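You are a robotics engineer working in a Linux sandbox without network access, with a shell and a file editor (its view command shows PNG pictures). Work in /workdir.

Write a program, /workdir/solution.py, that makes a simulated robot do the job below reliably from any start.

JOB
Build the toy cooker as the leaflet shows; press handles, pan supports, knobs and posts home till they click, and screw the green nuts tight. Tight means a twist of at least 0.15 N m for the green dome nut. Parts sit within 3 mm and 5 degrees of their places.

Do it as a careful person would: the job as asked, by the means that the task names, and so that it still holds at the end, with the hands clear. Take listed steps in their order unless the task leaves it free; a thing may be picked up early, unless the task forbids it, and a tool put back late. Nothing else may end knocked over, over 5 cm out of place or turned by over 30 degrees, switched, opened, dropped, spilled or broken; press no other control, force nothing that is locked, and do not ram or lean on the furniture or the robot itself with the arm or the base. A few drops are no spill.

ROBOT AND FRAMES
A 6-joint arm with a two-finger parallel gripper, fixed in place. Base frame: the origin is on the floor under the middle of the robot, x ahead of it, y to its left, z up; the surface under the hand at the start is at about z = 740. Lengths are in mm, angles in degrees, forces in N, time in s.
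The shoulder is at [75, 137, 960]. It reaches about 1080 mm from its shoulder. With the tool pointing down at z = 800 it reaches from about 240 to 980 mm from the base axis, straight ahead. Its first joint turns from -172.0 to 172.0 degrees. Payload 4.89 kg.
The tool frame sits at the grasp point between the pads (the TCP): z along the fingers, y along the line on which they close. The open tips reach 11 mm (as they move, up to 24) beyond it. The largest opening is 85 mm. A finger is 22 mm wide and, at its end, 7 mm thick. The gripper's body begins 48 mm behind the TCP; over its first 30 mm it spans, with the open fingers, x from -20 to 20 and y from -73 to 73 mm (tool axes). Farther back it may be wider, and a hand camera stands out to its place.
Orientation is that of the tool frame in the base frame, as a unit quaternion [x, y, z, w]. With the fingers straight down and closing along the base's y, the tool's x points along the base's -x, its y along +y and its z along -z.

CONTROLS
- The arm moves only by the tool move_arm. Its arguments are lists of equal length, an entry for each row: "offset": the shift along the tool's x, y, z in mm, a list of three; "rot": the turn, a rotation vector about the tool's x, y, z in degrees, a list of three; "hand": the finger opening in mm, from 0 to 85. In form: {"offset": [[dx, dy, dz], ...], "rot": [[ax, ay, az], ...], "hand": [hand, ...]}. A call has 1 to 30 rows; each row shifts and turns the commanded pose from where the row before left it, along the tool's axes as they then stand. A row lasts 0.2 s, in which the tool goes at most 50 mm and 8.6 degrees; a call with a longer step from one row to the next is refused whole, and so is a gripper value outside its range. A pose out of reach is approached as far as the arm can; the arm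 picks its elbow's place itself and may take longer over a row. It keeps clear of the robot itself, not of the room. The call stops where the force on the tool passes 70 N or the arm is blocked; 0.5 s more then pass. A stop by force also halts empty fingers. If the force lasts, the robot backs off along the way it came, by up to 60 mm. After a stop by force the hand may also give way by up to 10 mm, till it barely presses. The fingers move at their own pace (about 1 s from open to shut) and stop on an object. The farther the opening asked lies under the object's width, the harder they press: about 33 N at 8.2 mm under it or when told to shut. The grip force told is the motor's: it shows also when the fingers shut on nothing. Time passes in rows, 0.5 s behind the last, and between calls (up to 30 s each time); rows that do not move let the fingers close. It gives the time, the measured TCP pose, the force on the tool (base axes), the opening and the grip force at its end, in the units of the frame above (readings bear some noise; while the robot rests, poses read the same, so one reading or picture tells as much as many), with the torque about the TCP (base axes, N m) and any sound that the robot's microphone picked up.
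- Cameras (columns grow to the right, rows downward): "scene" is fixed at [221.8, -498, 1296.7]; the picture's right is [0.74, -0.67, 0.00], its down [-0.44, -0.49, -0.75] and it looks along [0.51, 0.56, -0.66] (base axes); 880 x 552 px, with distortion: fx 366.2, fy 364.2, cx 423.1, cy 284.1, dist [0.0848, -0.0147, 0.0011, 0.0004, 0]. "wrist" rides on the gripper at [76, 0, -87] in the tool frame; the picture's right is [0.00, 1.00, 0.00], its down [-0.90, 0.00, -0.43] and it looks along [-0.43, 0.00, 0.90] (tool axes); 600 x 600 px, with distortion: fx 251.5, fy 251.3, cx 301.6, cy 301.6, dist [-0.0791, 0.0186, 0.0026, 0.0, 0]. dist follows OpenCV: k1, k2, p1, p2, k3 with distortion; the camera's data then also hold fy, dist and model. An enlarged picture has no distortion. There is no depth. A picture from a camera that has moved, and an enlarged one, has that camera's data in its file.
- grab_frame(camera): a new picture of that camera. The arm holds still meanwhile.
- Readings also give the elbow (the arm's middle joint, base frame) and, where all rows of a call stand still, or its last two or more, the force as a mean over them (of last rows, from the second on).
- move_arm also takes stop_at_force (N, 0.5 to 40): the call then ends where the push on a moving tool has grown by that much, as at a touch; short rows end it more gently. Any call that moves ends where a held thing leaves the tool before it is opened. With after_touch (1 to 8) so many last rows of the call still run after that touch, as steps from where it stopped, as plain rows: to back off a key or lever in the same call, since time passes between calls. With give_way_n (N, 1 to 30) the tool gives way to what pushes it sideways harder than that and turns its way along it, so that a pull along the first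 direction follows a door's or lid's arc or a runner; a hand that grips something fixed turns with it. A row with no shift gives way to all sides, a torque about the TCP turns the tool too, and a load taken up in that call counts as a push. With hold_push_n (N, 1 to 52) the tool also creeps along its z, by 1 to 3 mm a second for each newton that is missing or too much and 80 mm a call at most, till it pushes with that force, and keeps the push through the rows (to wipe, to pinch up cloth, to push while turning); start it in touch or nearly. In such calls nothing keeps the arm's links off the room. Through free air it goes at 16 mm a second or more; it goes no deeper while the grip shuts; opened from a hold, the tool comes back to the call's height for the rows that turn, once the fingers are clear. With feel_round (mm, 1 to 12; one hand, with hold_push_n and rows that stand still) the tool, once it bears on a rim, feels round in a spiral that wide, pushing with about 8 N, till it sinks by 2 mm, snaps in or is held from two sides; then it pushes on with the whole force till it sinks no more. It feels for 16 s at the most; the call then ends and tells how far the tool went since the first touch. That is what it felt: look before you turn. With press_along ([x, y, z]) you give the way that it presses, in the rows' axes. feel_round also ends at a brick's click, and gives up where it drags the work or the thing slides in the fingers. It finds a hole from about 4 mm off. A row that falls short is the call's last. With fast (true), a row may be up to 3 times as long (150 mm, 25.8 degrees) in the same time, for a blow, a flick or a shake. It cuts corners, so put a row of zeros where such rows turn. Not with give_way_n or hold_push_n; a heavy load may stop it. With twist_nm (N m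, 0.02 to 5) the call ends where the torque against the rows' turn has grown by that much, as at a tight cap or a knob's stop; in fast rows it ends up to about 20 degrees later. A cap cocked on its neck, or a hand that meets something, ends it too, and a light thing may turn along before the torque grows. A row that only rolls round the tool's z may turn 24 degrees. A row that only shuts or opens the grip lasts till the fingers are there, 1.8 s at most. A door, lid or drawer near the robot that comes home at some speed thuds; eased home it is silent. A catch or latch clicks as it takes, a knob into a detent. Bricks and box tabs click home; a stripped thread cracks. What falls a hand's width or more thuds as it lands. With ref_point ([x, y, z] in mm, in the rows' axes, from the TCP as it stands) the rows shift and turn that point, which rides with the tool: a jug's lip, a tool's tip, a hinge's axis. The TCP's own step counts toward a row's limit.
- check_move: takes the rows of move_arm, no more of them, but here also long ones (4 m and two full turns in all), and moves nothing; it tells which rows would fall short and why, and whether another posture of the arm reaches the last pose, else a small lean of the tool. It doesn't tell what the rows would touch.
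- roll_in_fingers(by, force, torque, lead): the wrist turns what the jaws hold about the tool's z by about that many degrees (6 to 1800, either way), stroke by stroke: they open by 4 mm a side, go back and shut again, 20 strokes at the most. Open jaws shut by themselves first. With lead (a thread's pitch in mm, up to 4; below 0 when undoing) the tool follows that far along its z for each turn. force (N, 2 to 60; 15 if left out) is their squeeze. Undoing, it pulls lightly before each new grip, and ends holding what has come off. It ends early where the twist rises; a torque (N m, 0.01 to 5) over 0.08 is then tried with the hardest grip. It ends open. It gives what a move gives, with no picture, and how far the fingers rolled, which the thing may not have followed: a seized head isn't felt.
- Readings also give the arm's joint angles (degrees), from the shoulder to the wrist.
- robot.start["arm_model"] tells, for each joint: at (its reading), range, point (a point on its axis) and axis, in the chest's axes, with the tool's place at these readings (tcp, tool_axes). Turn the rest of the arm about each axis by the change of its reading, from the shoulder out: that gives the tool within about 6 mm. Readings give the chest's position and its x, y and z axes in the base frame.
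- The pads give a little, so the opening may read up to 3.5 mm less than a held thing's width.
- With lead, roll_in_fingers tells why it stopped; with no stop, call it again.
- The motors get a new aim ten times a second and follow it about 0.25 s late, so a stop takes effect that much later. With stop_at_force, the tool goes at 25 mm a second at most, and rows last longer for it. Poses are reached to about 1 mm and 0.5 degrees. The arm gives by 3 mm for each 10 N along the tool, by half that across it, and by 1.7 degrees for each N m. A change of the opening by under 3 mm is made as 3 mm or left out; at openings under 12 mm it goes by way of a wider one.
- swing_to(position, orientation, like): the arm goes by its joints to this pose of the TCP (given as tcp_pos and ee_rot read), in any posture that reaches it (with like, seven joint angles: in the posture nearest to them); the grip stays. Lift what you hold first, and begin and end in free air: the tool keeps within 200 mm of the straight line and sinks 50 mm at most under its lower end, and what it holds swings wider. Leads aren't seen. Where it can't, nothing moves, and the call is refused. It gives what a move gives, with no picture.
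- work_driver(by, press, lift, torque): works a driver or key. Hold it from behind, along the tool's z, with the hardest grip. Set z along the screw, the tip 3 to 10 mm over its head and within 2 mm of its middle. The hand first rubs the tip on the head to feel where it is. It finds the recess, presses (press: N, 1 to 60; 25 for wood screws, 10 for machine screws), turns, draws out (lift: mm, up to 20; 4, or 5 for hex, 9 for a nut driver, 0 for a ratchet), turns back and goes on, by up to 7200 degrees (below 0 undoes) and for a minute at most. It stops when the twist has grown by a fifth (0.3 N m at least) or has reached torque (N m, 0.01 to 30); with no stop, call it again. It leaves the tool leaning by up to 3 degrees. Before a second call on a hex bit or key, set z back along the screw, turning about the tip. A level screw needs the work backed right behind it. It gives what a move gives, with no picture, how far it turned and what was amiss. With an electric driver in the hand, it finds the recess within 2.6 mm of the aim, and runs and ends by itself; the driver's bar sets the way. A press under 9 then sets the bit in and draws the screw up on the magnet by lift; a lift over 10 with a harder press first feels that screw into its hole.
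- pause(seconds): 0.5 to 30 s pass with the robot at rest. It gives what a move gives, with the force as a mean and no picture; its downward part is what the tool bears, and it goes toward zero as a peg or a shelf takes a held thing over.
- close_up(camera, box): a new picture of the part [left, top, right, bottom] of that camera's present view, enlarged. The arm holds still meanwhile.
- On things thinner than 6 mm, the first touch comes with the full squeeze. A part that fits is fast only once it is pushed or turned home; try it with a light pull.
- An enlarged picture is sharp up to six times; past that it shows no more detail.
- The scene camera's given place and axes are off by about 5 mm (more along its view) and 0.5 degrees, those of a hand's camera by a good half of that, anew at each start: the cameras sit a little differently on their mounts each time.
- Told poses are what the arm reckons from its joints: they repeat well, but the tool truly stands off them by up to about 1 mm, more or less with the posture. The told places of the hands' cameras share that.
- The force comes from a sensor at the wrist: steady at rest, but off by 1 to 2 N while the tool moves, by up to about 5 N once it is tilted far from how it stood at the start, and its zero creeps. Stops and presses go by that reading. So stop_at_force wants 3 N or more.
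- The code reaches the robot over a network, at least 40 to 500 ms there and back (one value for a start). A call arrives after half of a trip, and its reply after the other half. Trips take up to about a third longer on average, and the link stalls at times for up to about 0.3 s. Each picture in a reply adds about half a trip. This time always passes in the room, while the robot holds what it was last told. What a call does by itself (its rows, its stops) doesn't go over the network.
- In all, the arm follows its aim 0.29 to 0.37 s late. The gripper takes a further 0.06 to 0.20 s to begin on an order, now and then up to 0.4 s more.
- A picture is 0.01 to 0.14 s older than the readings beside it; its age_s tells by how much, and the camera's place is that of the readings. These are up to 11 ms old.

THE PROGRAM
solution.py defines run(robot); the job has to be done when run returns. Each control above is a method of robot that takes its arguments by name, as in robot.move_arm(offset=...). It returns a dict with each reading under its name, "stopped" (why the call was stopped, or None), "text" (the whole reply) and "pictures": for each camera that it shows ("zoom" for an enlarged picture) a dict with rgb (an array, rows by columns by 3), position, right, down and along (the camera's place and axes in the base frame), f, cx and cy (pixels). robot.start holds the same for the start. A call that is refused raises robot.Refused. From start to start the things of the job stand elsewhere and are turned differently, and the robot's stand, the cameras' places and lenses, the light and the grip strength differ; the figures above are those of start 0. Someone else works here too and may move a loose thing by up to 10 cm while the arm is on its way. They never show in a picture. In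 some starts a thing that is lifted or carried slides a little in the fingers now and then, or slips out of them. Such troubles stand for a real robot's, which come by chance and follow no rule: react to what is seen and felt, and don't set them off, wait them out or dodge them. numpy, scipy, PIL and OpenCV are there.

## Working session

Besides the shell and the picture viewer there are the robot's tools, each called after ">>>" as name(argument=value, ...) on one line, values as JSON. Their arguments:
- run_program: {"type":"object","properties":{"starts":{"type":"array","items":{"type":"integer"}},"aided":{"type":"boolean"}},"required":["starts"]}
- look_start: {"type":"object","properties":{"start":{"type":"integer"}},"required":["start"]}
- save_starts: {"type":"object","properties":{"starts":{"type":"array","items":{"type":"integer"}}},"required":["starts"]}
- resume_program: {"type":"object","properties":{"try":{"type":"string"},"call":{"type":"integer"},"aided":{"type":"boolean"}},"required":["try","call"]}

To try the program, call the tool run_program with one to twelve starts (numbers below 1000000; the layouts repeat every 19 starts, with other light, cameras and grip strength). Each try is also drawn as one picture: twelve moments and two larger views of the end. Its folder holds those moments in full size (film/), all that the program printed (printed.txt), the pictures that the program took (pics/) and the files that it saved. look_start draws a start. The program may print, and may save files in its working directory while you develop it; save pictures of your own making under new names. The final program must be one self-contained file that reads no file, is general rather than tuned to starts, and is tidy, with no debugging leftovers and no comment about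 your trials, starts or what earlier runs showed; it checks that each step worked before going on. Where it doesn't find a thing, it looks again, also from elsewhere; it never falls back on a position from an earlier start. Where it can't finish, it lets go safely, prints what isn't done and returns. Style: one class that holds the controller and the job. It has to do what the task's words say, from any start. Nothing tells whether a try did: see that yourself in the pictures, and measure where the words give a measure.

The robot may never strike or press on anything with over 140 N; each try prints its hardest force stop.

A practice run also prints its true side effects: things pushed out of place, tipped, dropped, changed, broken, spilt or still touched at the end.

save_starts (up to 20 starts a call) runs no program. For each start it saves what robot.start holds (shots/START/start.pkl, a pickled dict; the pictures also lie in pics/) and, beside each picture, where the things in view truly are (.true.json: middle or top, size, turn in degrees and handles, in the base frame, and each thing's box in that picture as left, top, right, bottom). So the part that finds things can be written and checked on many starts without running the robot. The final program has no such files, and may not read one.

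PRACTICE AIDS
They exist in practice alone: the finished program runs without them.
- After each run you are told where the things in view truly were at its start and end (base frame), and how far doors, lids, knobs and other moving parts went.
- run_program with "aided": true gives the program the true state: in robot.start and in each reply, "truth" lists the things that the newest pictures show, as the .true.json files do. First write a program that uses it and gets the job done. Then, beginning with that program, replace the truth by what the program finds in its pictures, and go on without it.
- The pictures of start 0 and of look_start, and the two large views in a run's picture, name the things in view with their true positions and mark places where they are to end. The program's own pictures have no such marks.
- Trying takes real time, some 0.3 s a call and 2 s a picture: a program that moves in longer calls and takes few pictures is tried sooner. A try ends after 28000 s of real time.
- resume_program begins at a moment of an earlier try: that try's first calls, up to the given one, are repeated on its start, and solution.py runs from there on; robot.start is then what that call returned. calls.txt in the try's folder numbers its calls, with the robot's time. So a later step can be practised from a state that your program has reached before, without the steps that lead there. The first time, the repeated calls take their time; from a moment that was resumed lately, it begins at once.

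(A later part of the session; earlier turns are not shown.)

>>> run_program(starts=[0], aided=true)

```text
start 0: the program ran to its end; ended at 10 s after 10 calls; force stops 0; side effects: none; picture: runs/003_start0/film.png
truly, at the start (base frame, mm): toy cooker body middle [676.0, -76.0, 779.0], turned -170.0 degrees; toy sink middle [742.0, 265.0, 756.0], turned -180.0 degrees; toy spout middle [518.0, -406.0, 748.0], turned -18.0 degrees; toy hob ring middle [527.0, 236.0, 745.0], turned -129.0 degrees; toy hob ring middle [874.0, 402.0, 745.0], turned 128.0 degrees; tiled back panel middle [604.0, -284.0, 788.0], turned -8.0 degrees; blue top rail middle [713.0, 104.0, 745.0], turned 8.0 degrees; red tap handle middle [583.0, -537.0, 749.0], turned 152.0 degrees; blue tap handle middle [704.0, 177.0, 749.0], turned 171.0 degrees; toy pan support middle [674.0, -479.0, 746.0], turned -21.0 degrees; toy cooker knob middle [826.0, 325.0, 749.0], turned 18.0 degrees; grooved post middle [597.0, -334.0, 807.0], turned -98.0 degrees; green dome nut middle [608.0, -425.0, 752.0], turned -90.0 degrees; toy pan support middle [771.0, -544.0, 746.0], turned -129.0 degrees; toy cooker knob middle [528.0, 320.0, 749.0], turned -115.0 degrees; grooved post middle [508.0, -321.0, 807.0], turned -98.0 degrees
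truly, at the end (base frame, mm): toy cooker body middle [676.0, -76.0, 779.0], turned -170.0 degrees; toy sink middle [742.0, 265.0, 756.0], turned -180.0 degrees; toy spout middle [518.0, -406.0, 748.0], turned -18.0 degrees; toy hob ring middle [527.0, 236.0, 745.0], turned -129.0 degrees; toy hob ring middle [874.0, 402.0, 745.0], turned 128.0 degrees; tiled back panel middle [604.0, -284.0, 788.0], turned -8.0 degrees; blue top rail middle [713.0, 104.0, 745.0], turned 8.0 degrees; red tap handle middle [583.0, -537.0, 749.0], turned 152.0 degrees; blue tap handle middle [704.0, 177.0, 749.0], turned 171.0 degrees; toy pan support middle [674.0, -479.0, 746.0], turned -21.0 degrees; toy cooker knob middle [826.0, 325.0, 749.0], turned 18.0 degrees; grooved post middle [597.0, -334.0, 807.0], turned -98.0 degrees; green dome nut middle [608.0, -425.0, 752.0], turned -90.0 degrees; toy pan support middle [771.0, -544.0, 746.0], turned -129.0 degrees; toy cooker knob middle [528.0, 320.0, 749.0], turned -115.0 degrees; grooved post middle [508.0, -321.0, 807.0], turned -98.0 degrees
[ 760.  -76. 1000.] time: 2.2
tcp_pos: [759.7, -76.2, 999.5]
ee_rot: [-0.002, 0.977, 0.004, 0.213]
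wrist_force: [0.1, 1.3, -0.7]
wrist_torque: [-0.19, -0.09, -0.07]
grip_width: 85.2
gripper_force: 0.0
joint angles: [-20.2, 20.4, 0.0, 96.7, 140.2, 81.3, -18.6]
elbow: [201.1, -45.0, 1358.1]
joints allow a turn about the tool's z of: [190.0, -150.0]
chest position: [-0.1, 0.1, 959.8]
chest axes: [[1.0, 0.0, 0.0], [0.0, 1.0, 0.0], [0.0, 0.0, 1.0]] []
[ 760.  -76. 1000.] time: 3.8
tcp_pos: [760.1, -75.5, 999.7]
ee_rot: [-0.002, 0.924, -0.001, 0.383]
wrist_force: [0.5, 1.5, -1.0]
wrist_torque: [-0.18, -0.18, -0.15]
grip_width: 85.2
gripper_force: 0.0
joint angles: [-22.6, 20.2, 0.0, 110.5, 173.5, 74.3, -16.6]
elbow: [198.0, -50.1, 1359.0]
joints allow a turn about the tool's z of: [190.0, -150.0]
chest position: [-0.1, 0.1, 959.8]
chest axes: [[1.0, 0.0, 0.0], [0.0, 1.0, 0.0], [0.0, 0.0, 1.0]] []
[780. -76. 930.] time: 5.8
tcp_pos: [780.3, -75.7, 929.6]
ee_rot: [-0.002, 0.768, 0.0, 0.641]
wrist_force: [1.9, 2.2, -1.4]
wrist_torque: [-0.11, -0.3, -0.27]
grip_width: 85.2
gripper_force: 0.0
joint angles: [-25.0, 48.1, 0.0, 112.0, 238.7, 65.3, -4.9]
elbow: [350.2, -126.9, 1243.9]
joints allow a turn about the tool's z of: [180.0, -170.0]
chest position: [-0.1, 0.1, 959.8]
chest axes: [[1.0, 0.0, 0.0], [0.0, 1.0, 0.0], [0.0, 0.0, 1.0]] []
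[ 650.  -76. 1000.] time: 9.4
tcp_pos: [650.0, -76.2, 1000.3]
ee_rot: [-0.002, 1.0, 0.0, 0.001]
wrist_force: [-0.3, 0.8, 0.5]
wrist_torque: [-0.13, -0.03, 0.02]
grip_width: 85.2
gripper_force: 0.2
joint angles: [-20.4, 14.9, 0.0, 94.3, 109.2, 90.0, -20.6]
elbow: [165.0, -31.1, 1371.0]
joints allow a turn about the tool's z of: [190.0, -150.0]
chest position: [-0.1, 0.1, 959.8]
chest axes: [[1.0, 0.0, 0.0], [0.0, 1.0, 0.0], [0.0, 0.0, 1.0]] []
```

```bash
cd /workdir; ls -R runs/003_start0; cat runs/003_start0/calls.txt; cat runs/003_start0/pics/*zoom*.json
```

```text
runs/003_start0:
calls.txt
film
film.png
pics
printed.txt
solution.py

runs/003_start0/film:
00_0s.png
01_0s.png
02_0s.png
03_6s.png
04_6s.png
05_6s.png
06_6s.png
07_6s.png
08_6s.png
09_10s.png
10_10s.png
11_10s.png

runs/003_start0/pics:
000_scene.json
000_scene.png
000_wrist.json
000_wrist.png
001_zoom.json
001_zoom.png
003_wrist.json
003_wrist.png
005_wrist.json
005_wrist.png
008_wrist.json
008_wrist.png
009_zoom.json
009_zoom.png
011_wrist.json
011_wrist.png
1 0.1 s close_up
2 2.2 s move_arm
3 2.4 s grab_frame
4 3.8 s move_arm
5 4.0 s grab_frame
6 5.8 s move_arm
7 6.0 s grab_frame
8 6.2 s close_up
9 9.4 s move_arm
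10 9.5 s grab_frame
{"position": [221.8, -498.0, 1296.7], "right": [0.7402, -0.6723, 0.0], "down": [-0.4423, -0.487, -0.7531], "along": [0.5064, 0.5575, -0.6579], "f": 1042.8, "cx": 48.5, "cy": 517.1, "age_s": 0.109}{"position": [681.7, -75.9, 869.9], "right": [-0.001, 1.0, 0.001], "down": [-0.264, -0.0012, 0.9646], "along": [0.9646, 0.0007, 0.264], "f": 343.4, "cx": 302.4, "cy": 382.2, "age_s": 0.046}
```

View /workdir/runs/003_start0/pics/001_zoom.png

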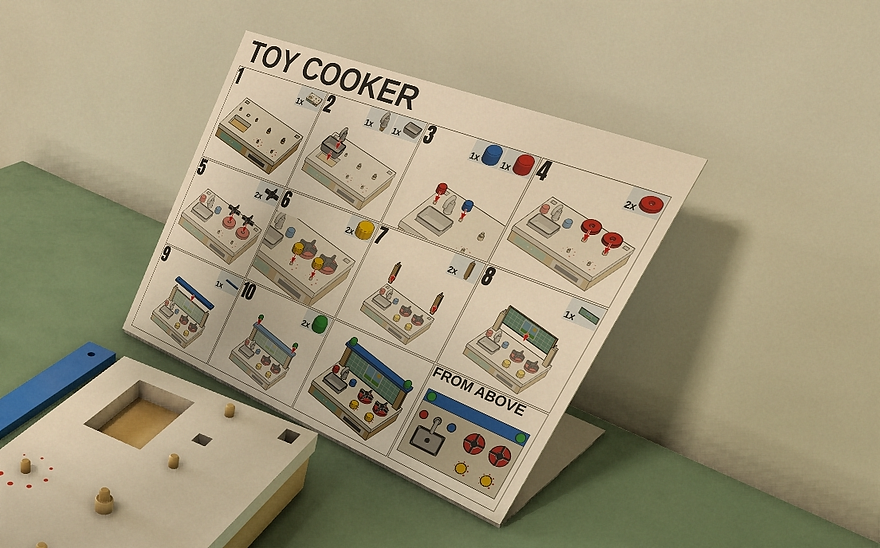

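View /workdir/runs/003_start0/pics/005_wrist.png

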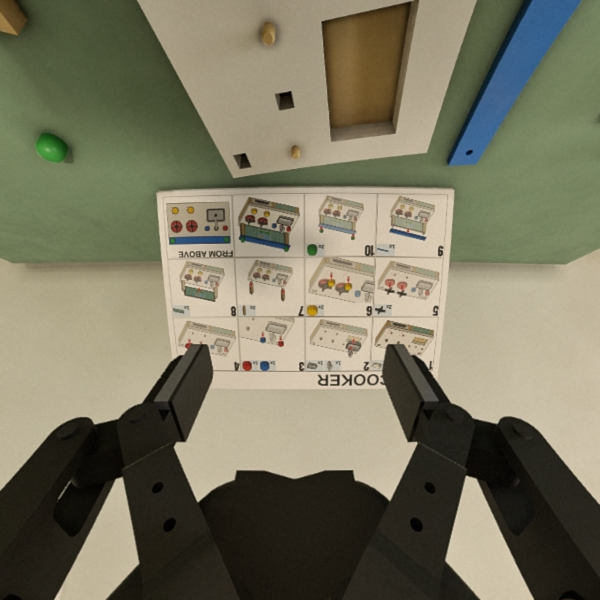

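View /workdir/runs/003_start0/pics/011_wrist.png

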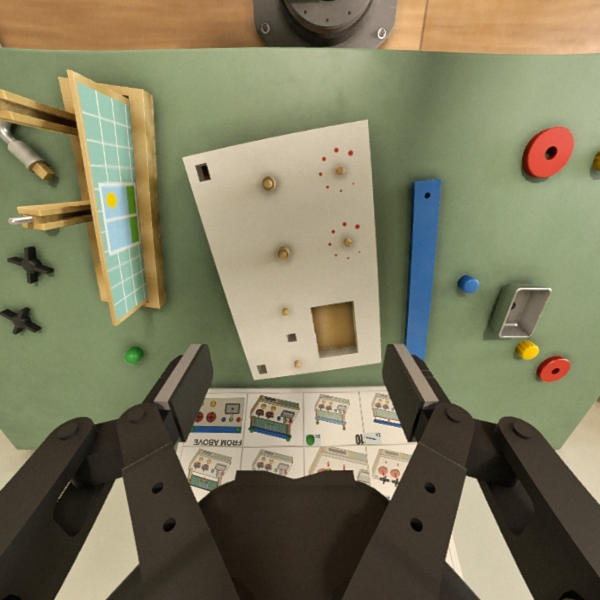

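```bash
cd /workdir; cat > /tmp/head.py <<'EOF'
import numpy as np
from scipy.spatial.transform import Rotation as Rot

def Rdown(yaw):
    return Rot.from_euler('z', yaw, degrees=True).as_matrix() @ np.diag([-1., 1., -1.])

class C:
    def __init__(s, robot):
        s.r = robot
        s.last = robot.start
        s.p = np.array(s.last['tcp_pos'], float)
        s.R = Rot.from_quat(s.last['ee_rot']).as_matrix()
        s.hand = 85
    def go(s, p, R, hand=None):
        p = np.array(p, float)
        if hand is not None: s.hand = hand
        rv = Rot.from_matrix(s.R.T @ R).as_rotvec(degrees=True)
        n = int(max(1, np.ceil(np.linalg.norm(p - s.p) / 45), np.ceil(np.linalg.norm(rv) / 8)))
        Rc = s.R; offs = []; rots = []
        for i in range(n):
            offs.append((Rc.T @ (p - s.p) / n).tolist()); rots.append((rv / n).tolist())
            Rc = Rc @ Rot.from_rotvec(rv / n, degrees=True).as_matrix()
        for i in range(0, n, 30):
            s.last = s.r.move_arm(offset=offs[i:i+30], rot=rots[i:i+30], hand=[s.hand] * len(offs[i:i+30]))
        s.p, s.R = p, R
    def zoom_at(s, pic, P, half):
        d = np.array(P) - pic['position']
        x, y, z = d @ pic['right'], d @ pic['down'], d @ pic['along']
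        a, b = x / z, y / z
        r2 = a * a + b * b
        k = 1 + pic['dist'][0] * r2 + pic['dist'][1] * r2 * r2
        u, v = pic['f'] * a * k + pic['cx'], pic['fy'] * b * k + pic['cy']
        h = half / z * pic['f']
        return s.r.close_up(camera='wrist', box=[int(max(0,u - h)), int(max(0,v - h)), int(min(600,u + h)), int(min(600,v + h))])
EOF
cat /tmp/head.py > solution.py; cat >> solution.py <<'EOF'
def run(robot):
    c = C(robot)
    R = Rot.from_euler('y', -45, degrees=True).as_matrix() @ Rdown(0)
    c.go([760, -76, 1000], R)
    robot.grab_frame(camera='wrist')
    c.go([790, -76, 1050], R)
    robot.grab_frame(camera='wrist')
    c.go([760, -76, 1000], R)
    xs = [165, 234, 305, 376, 448]
    ys = [192, 255, 316, 375]
    for j in (2, 1, 0):
        for i in (3, 2, 1, 0):
            cx = (xs[i] + xs[i+1]) / 2; cy = (ys[j] + ys[j+1]) / 2
            robot.close_up(camera='wrist', box=[int(cx - 45), int(cy - 45), int(cx + 45), int(cy + 45)])
EOF
```

```text
(no output)
```

>>> run_program(starts=[0])

```text
start 0: the program ran to its end; ended at 8 s after 17 calls; force stops 0; side effects: none; picture: runs/004_start0/film.png
truly, at the start (base frame, mm): toy cooker body middle [676.0, -76.0, 779.0], turned -170.0 degrees; toy sink middle [742.0, 265.0, 756.0], turned -180.0 degrees; toy spout middle [518.0, -406.0, 748.0], turned -18.0 degrees; toy hob ring middle [527.0, 236.0, 745.0], turned -129.0 degrees; toy hob ring middle [874.0, 402.0, 745.0], turned 128.0 degrees; tiled back panel middle [604.0, -284.0, 788.0], turned -8.0 degrees; blue top rail middle [713.0, 104.0, 745.0], turned 8.0 degrees; red tap handle middle [583.0, -537.0, 749.0], turned 152.0 degrees; blue tap handle middle [704.0, 177.0, 749.0], turned 171.0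 degrees; toy pan support middle [674.0, -479.0, 746.0], turned -21.0 degrees; toy cooker knob middle [826.0, 325.0, 749.0], turned 18.0 degrees; grooved post middle [597.0, -334.0, 807.0], turned -98.0 degrees; green dome nut middle [608.0, -425.0, 752.0], turned -90.0 degrees; toy pan support middle [771.0, -544.0, 746.0], turned -129.0 degrees; toy cooker knob middle [528.0, 320.0, 749.0], turned -115.0 degrees; grooved post middle [508.0, -321.0, 807.0], turned -98.0 degrees
truly, at the end (base frame, mm): toy cooker body middle [676.0, -76.0, 779.0], turned -170.0 degrees; toy sink middle [742.0, 265.0, 756.0], turned -180.0 degrees; toy spout middle [518.0, -406.0, 748.0], turned -18.0 degrees; toy hob ring middle [527.0, 236.0, 745.0], turned -129.0 degrees; tiled back panel middle [604.0, -284.0, 788.0], turned -8.0 degrees; blue top rail middle [713.0, 104.0, 745.0], turned 8.0 degrees; red tap handle middle [583.0, -537.0, 749.0], turned 152.0 degrees; blue tap handle middle [704.0, 177.0, 749.0], turned 171.0 degrees; toy pan support middle [674.0, -479.0, 746.0], turned -21.0 degrees; grooved post middle [597.0, -334.0, 807.0], turned -98.0 degrees; green dome nut middle [608.0, -425.0, 752.0], turned -90.0 degrees; toy pan support middle [771.0, -544.0, 746.0], turned -129.0 degrees; toy cooker knob middle [528.0, 320.0, 749.0], turned -115.0 degrees; grooved post middle [508.0, -321.0, 807.0], turned -98.0 degrees; green dome nut middle [837.0, -360.0, 752.0], turned 162.0 degrees; leaflet middle [1008.0, -67.0, 873.0], turned -89.0 degrees
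```

```bash
cd /workdir; mkdir -p w; ls runs/004_start0/pics | grep png; python3 -c "
import glob
from PIL import Image
fs=sorted(glob.glob('runs/004_start0/pics/*zoom.png'))
ims=[Image.open(f).rotate(180) for f in fs]
print(ims[0].size)
for k in range(2):
    W=Image.new('RGB',(1800,1200))
    for i,im in enumerate(ims[6*k:6*k+6]): W.paste(im.resize((600,600)),((i%3)*600,(i//3)*600))
    W.save(f'w/leaf{k}.png')
"
```

```text
000_scene.png
000_wrist.png
002_wrist.png
004_wrist.png
006_zoom.png
007_zoom.png
009_zoom.png
010_zoom.png
011_zoom.png
012_zoom.png
013_zoom.png
014_zoom.png
015_zoom.png
016_zoom.png
017_zoom.png
018_zoom.png
(600, 600)
```

View /workdir/w/leaf0.png

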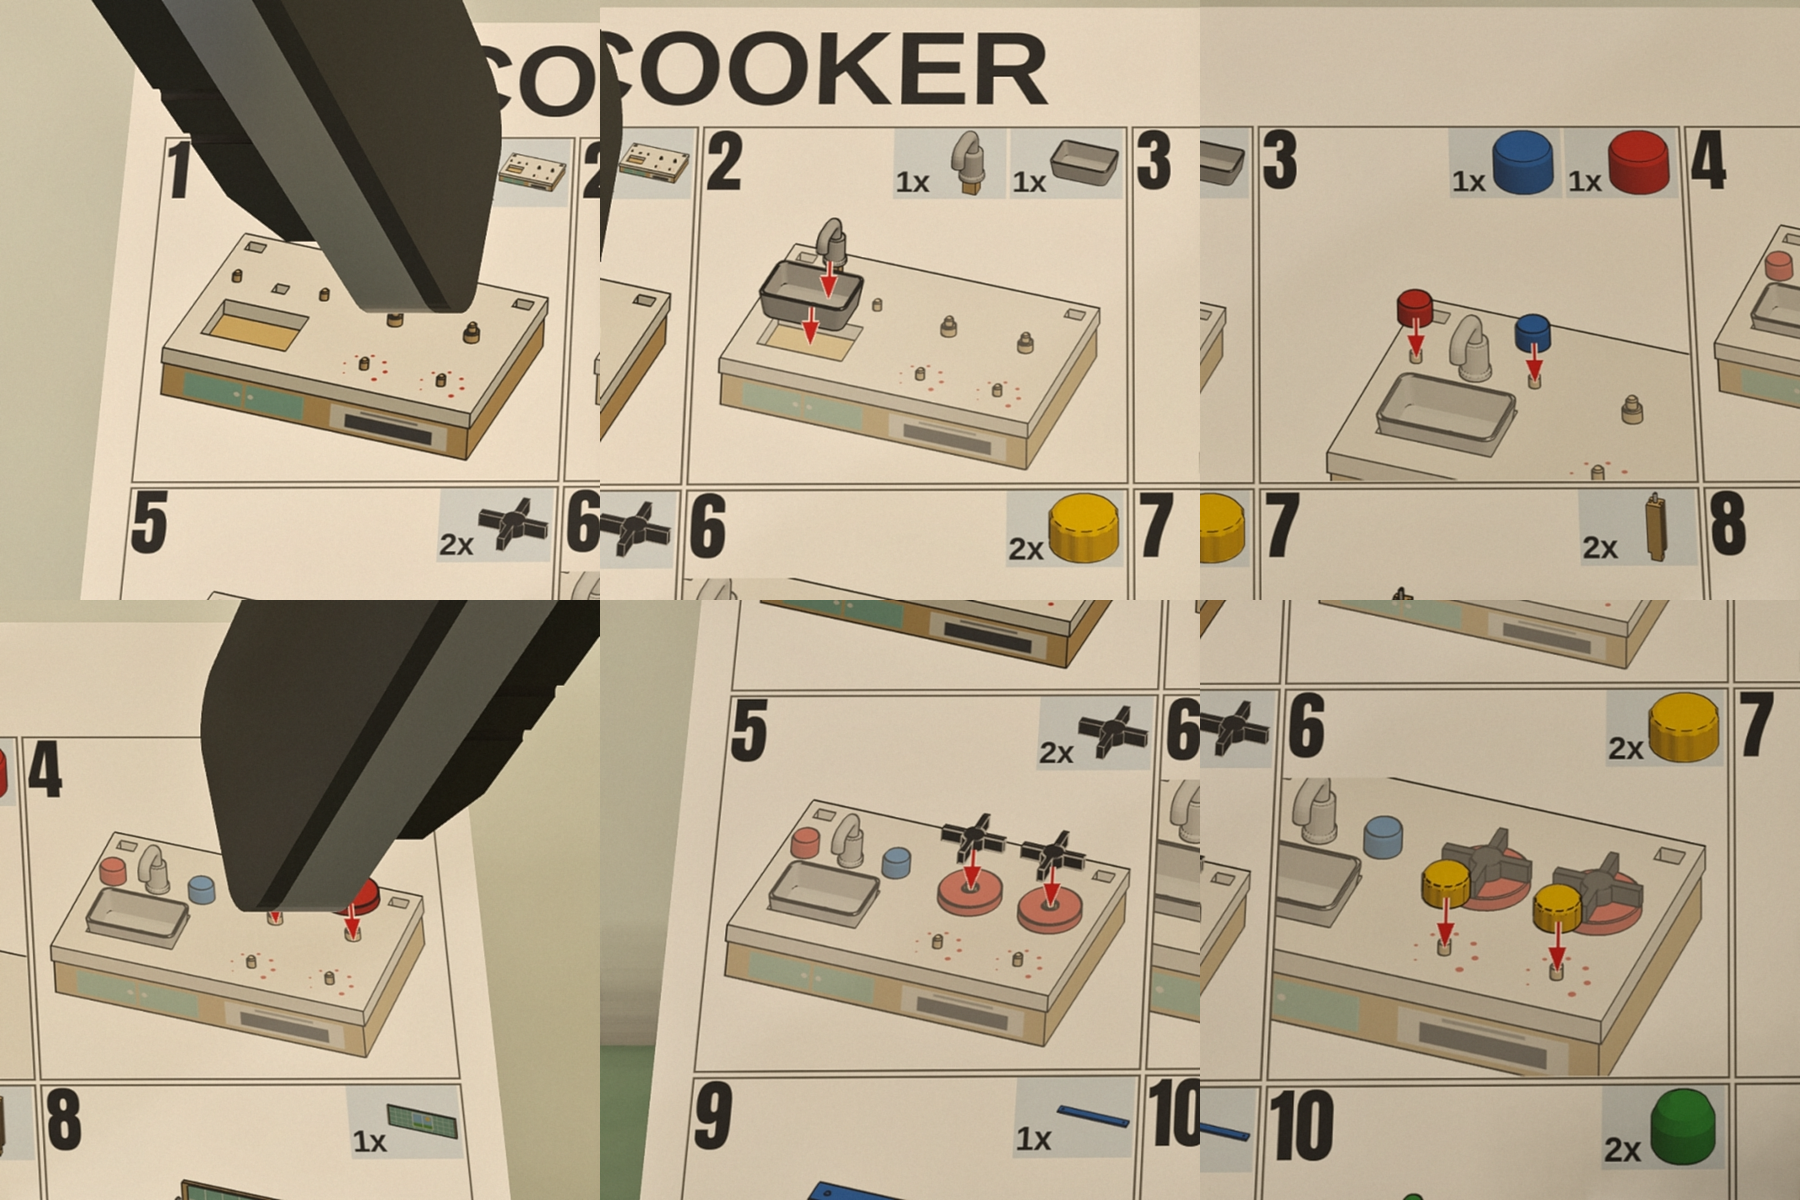

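View /workdir/w/leaf1.png

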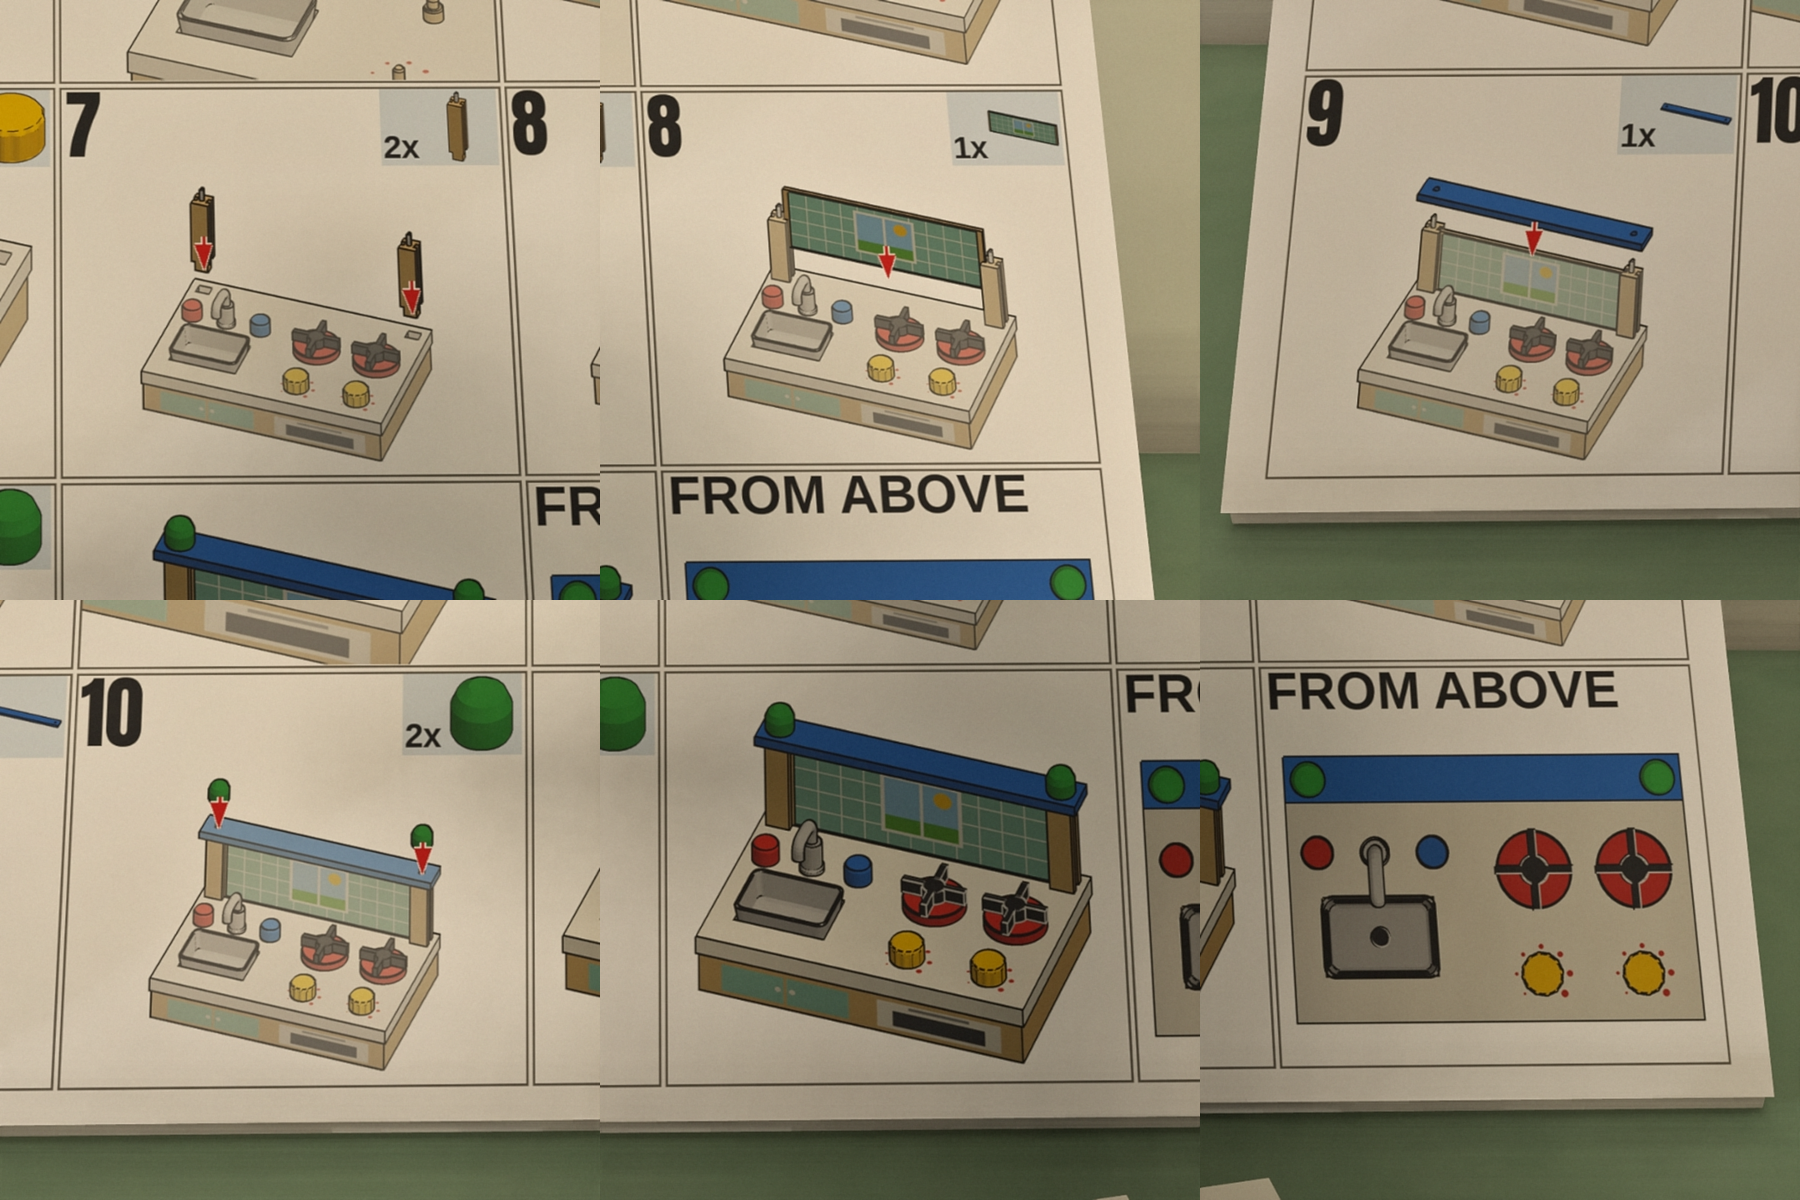

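```bash
cd /workdir; python3 -c "
import pickle
from PIL import Image, ImageDraw
for k in range(2):
    W=Image.new('RGB',(1980,1656))
    for i,s in enumerate(range(10*k,min(19,10*k+10))):
        d=pickle.load(open(f'shots/{s}/start.pkl','rb'))
        im=Image.fromarray(d['pictures']['scene']['rgb']).resize((660,414))
        ImageDraw.Draw(im).text((5,5),str(s),fill=(255,0,0),font_size=24)
        W.paste(im,((i%3)*660,(i//3)*414))
    W.save(f'w/sc{k}.png')
"
cat /tmp/head.py > solution.py; cat >> solution.py <<'EOF'
def run(robot):
    c = C(robot)
    def view(P, half, az, el, dist=220):
        # camera looks at P from azimuth az (direction of looking), el degrees below the horizon
        P = np.array(P, float)
        R = Rot.from_euler('z', az, degrees=True).as_matrix() @ Rot.from_euler('y', -(64.5 - el), degrees=True).as_matrix() @ Rdown(0)
        along = R @ np.array([-0.43, 0, 0.903])
        cam = P - along * dist
        tcp = cam - R @ np.array([76, 0, -87.])
        up = c.p.copy(); up[2] = 1020
        c.go(up, c.R)
        c.go([tcp[0], tcp[1], 1020], R)
        c.go(tcp, R)
        print(tcp, c.last['tcp_pos'])
        pic = robot.start['pictures']['wrist']
        h = half / dist * 251.5
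        robot.close_up(camera='wrist', box=[int(301 - h), int(301 - h), int(301 + h), int(301 + h)])
    view([742, 265, 756], 60, 0, 50)
    view([742, 265, 756], 60, 0, 88)
    view([527, 260, 745], 70, 0, 60)
    view([704, 150, 745], 50, 0, 50)
    view([676, -76, 800], 170, 0, 88, 300)
    view([610, -100, 800], 70, 0, 45, 250)
    view([770, -76, 800], 90, 0, 50, 250)
    view([604, -300, 800], 150, 0, 88, 300)
    view([560, -320, 800], 90, 0, 55, 320)
    view([560, -320, 800], 120, 50, 45, 320)
    view([604, -300, 800], 150, -80, 45, 320)
    view([518, -406, 750], 60, 0, 88, 260)
    view([518, -406, 750], 60, 50, 50, 260)
    view([640, -450, 750], 70, 0, 50, 260)
    view([674, -479, 750], 45, 0, 88, 240)
EOF
```

```text
(no output)
```

>>> run_program(starts=[0])

```text
start 0: the program ran to its end; ended at 79 s after 60 calls; force stops 0; side effects: none; picture: runs/005_start0/film.png
truly, at the start (base frame, mm): toy cooker body middle [676.0, -76.0, 779.0], turned -170.0 degrees; toy sink middle [742.0, 265.0, 756.0], turned -180.0 degrees; toy spout middle [518.0, -406.0, 748.0], turned -18.0 degrees; toy hob ring middle [527.0, 236.0, 745.0], turned -129.0 degrees; toy hob ring middle [874.0, 402.0, 745.0], turned 128.0 degrees; tiled back panel middle [604.0, -284.0, 788.0], turned -8.0 degrees; blue top rail middle [713.0, 104.0, 745.0], turned 8.0 degrees; red tap handle middle [583.0, -537.0, 749.0], turned 152.0 degrees; blue tap handle middle [704.0, 177.0, 749.0], turned 171.0 degrees; toy pan support middle [674.0, -479.0, 746.0], turned -21.0 degrees; toy cooker knob middle [826.0, 325.0, 749.0], turned 18.0 degrees; grooved post middle [597.0, -334.0, 807.0], turned -98.0 degrees; green dome nut middle [608.0, -425.0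, 752.0], turned -90.0 degrees; toy pan support middle [771.0, -544.0, 746.0], turned -129.0 degrees; toy cooker knob middle [528.0, 320.0, 749.0], turned -115.0 degrees; grooved post middle [508.0, -321.0, 807.0], turned -98.0 degrees
truly, at the end (base frame, mm): toy cooker body middle [676.0, -76.0, 779.0], turned -170.0 degrees; toy spout middle [518.0, -406.0, 748.0], turned -18.0 degrees; toy hob ring middle [527.0, 236.0, 745.0], turned -129.0 degrees; tiled back panel middle [604.0, -284.0, 788.0], turned -8.0 degrees; blue top rail middle [713.0, 104.0, 745.0], turned 8.0 degrees; red tap handle middle [583.0, -537.0, 749.0], turned 152.0 degrees; toy pan support middle [674.0, -479.0, 746.0], turned -21.0 degrees; grooved post middle [597.0, -334.0, 807.0], turned -98.0 degrees; green dome nut middle [608.0, -425.0, 752.0], turned -90.0 degrees; toy pan support middle [771.0, -544.0, 746.0], turned -129.0 degrees; toy cooker knob middle [528.0, 320.0, 749.0], turned -115.0 degrees; grooved post middle [508.0, -321.0, 807.0], turned -98.0 degrees; green dome nut middle [837.0, -360.0, 752.0], turned 162.0 degrees; parts block middle [600.0, -309.0, 750.0], turned -98.0 degrees
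[696.03502264 265.         859.44629745] [696.2, 265.3, 859.2]
[769.46700365 265.         865.81566059] [769.0, 264.5, 865.4]
[499.69659496 260.         854.8564503 ] [499.7, 260.4, 854.2]
[658.03502264 150.         848.44629745] [657.9, 149.9, 847.9]
[700.72576983 -76.         989.78104833] [701.4, -76.5, 989.2]
[ 533.99109131 -100.          920.27659082] [534.4, -99.8, 919.9]
[704.76312377 -76.         926.44351497] [705.2, -76.1, 925.7]
[ 628.72576983 -300.          989.78104833] [629.2, -300.3, 988.6]
[ 465.91179247 -320.          989.02330757] [466.2, -319.8, 987.3]
[ 479.34150074 -416.12505627  969.81337301] [480.5, -415.9, 968.5]
[ 582.21021874 -176.4240097   969.81337301] [582.5, -176.5, 968.7]
[ 544.09638674 -406.          899.79835446] [544.9, -406.5, 898.9]
[ 471.93729833 -460.89539021  884.10925415] [472.6, -461.5, 882.4]
[ 568.33915748 -450.          884.10925415] [569.1, -450.3, 883.2]
[ 700.7816952  -479.          879.80700752] [698.2, -477.0, 878.5]
```

View /workdir/w/sc0.png

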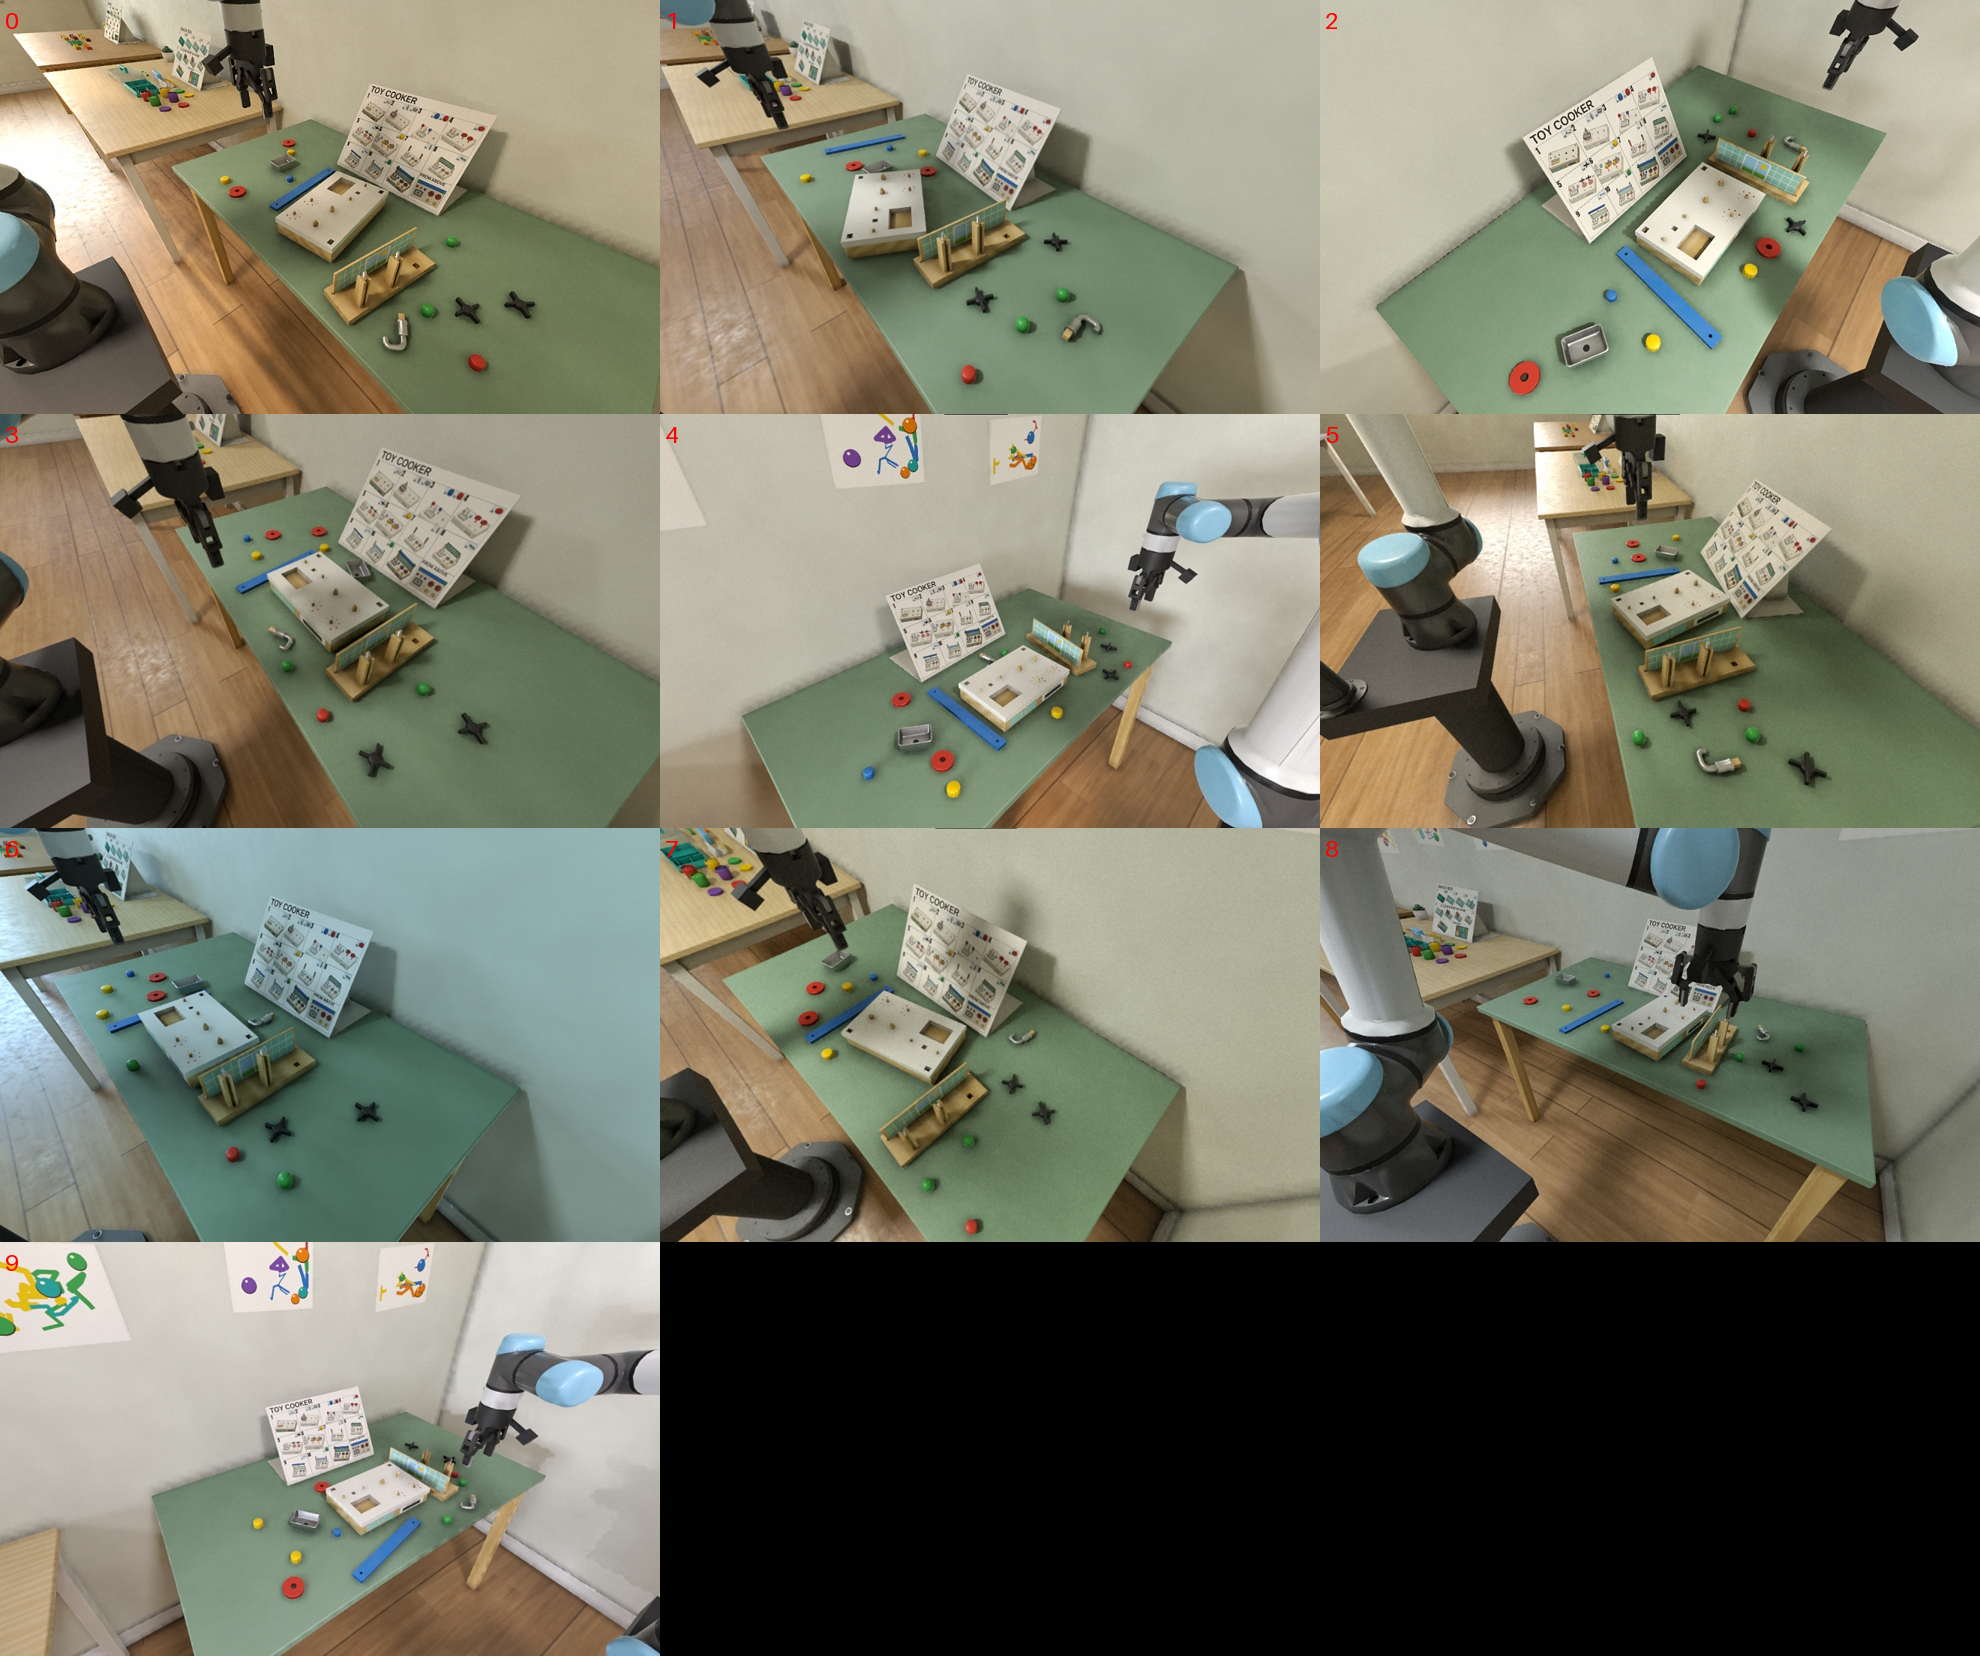

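```bash
cd /workdir; cat > w/mont.py <<'EOF'
import sys,glob
from PIL import Image, ImageDraw
import os
def mont(fs,out,cols=3,size=600,rot=0):
    rows=(len(fs)+cols-1)//cols
    W=Image.new('RGB',(cols*size,rows*size))
    for i,f in enumerate(fs):
        im=Image.open(f).convert('RGB')
        if rot: im=im.rotate(rot)
        im.thumbnail((size,size))
        ImageDraw.Draw(im).text((3,3),os.path.basename(f),fill=(255,0,255),font_size=14)
        W.paste(im,((i%cols)*size,(i//cols)*size))
    W.save(out)
if __name__=='__main__':
    out=sys.argv[1]; cols=int(sys.argv[2]); size=int(sys.argv[3]); rot=int(sys.argv[4])
    mont(sys.argv[5:],out,cols,size,rot)
EOF
fs=(runs/005_start0/pics/*zoom.png); python3 w/mont.py w/a.png 3 600 180 ${fs[@]:0:6}; python3 w/mont.py w/b.png 3 600 180 ${fs[@]:6:9}
```

```text
(no output)
```

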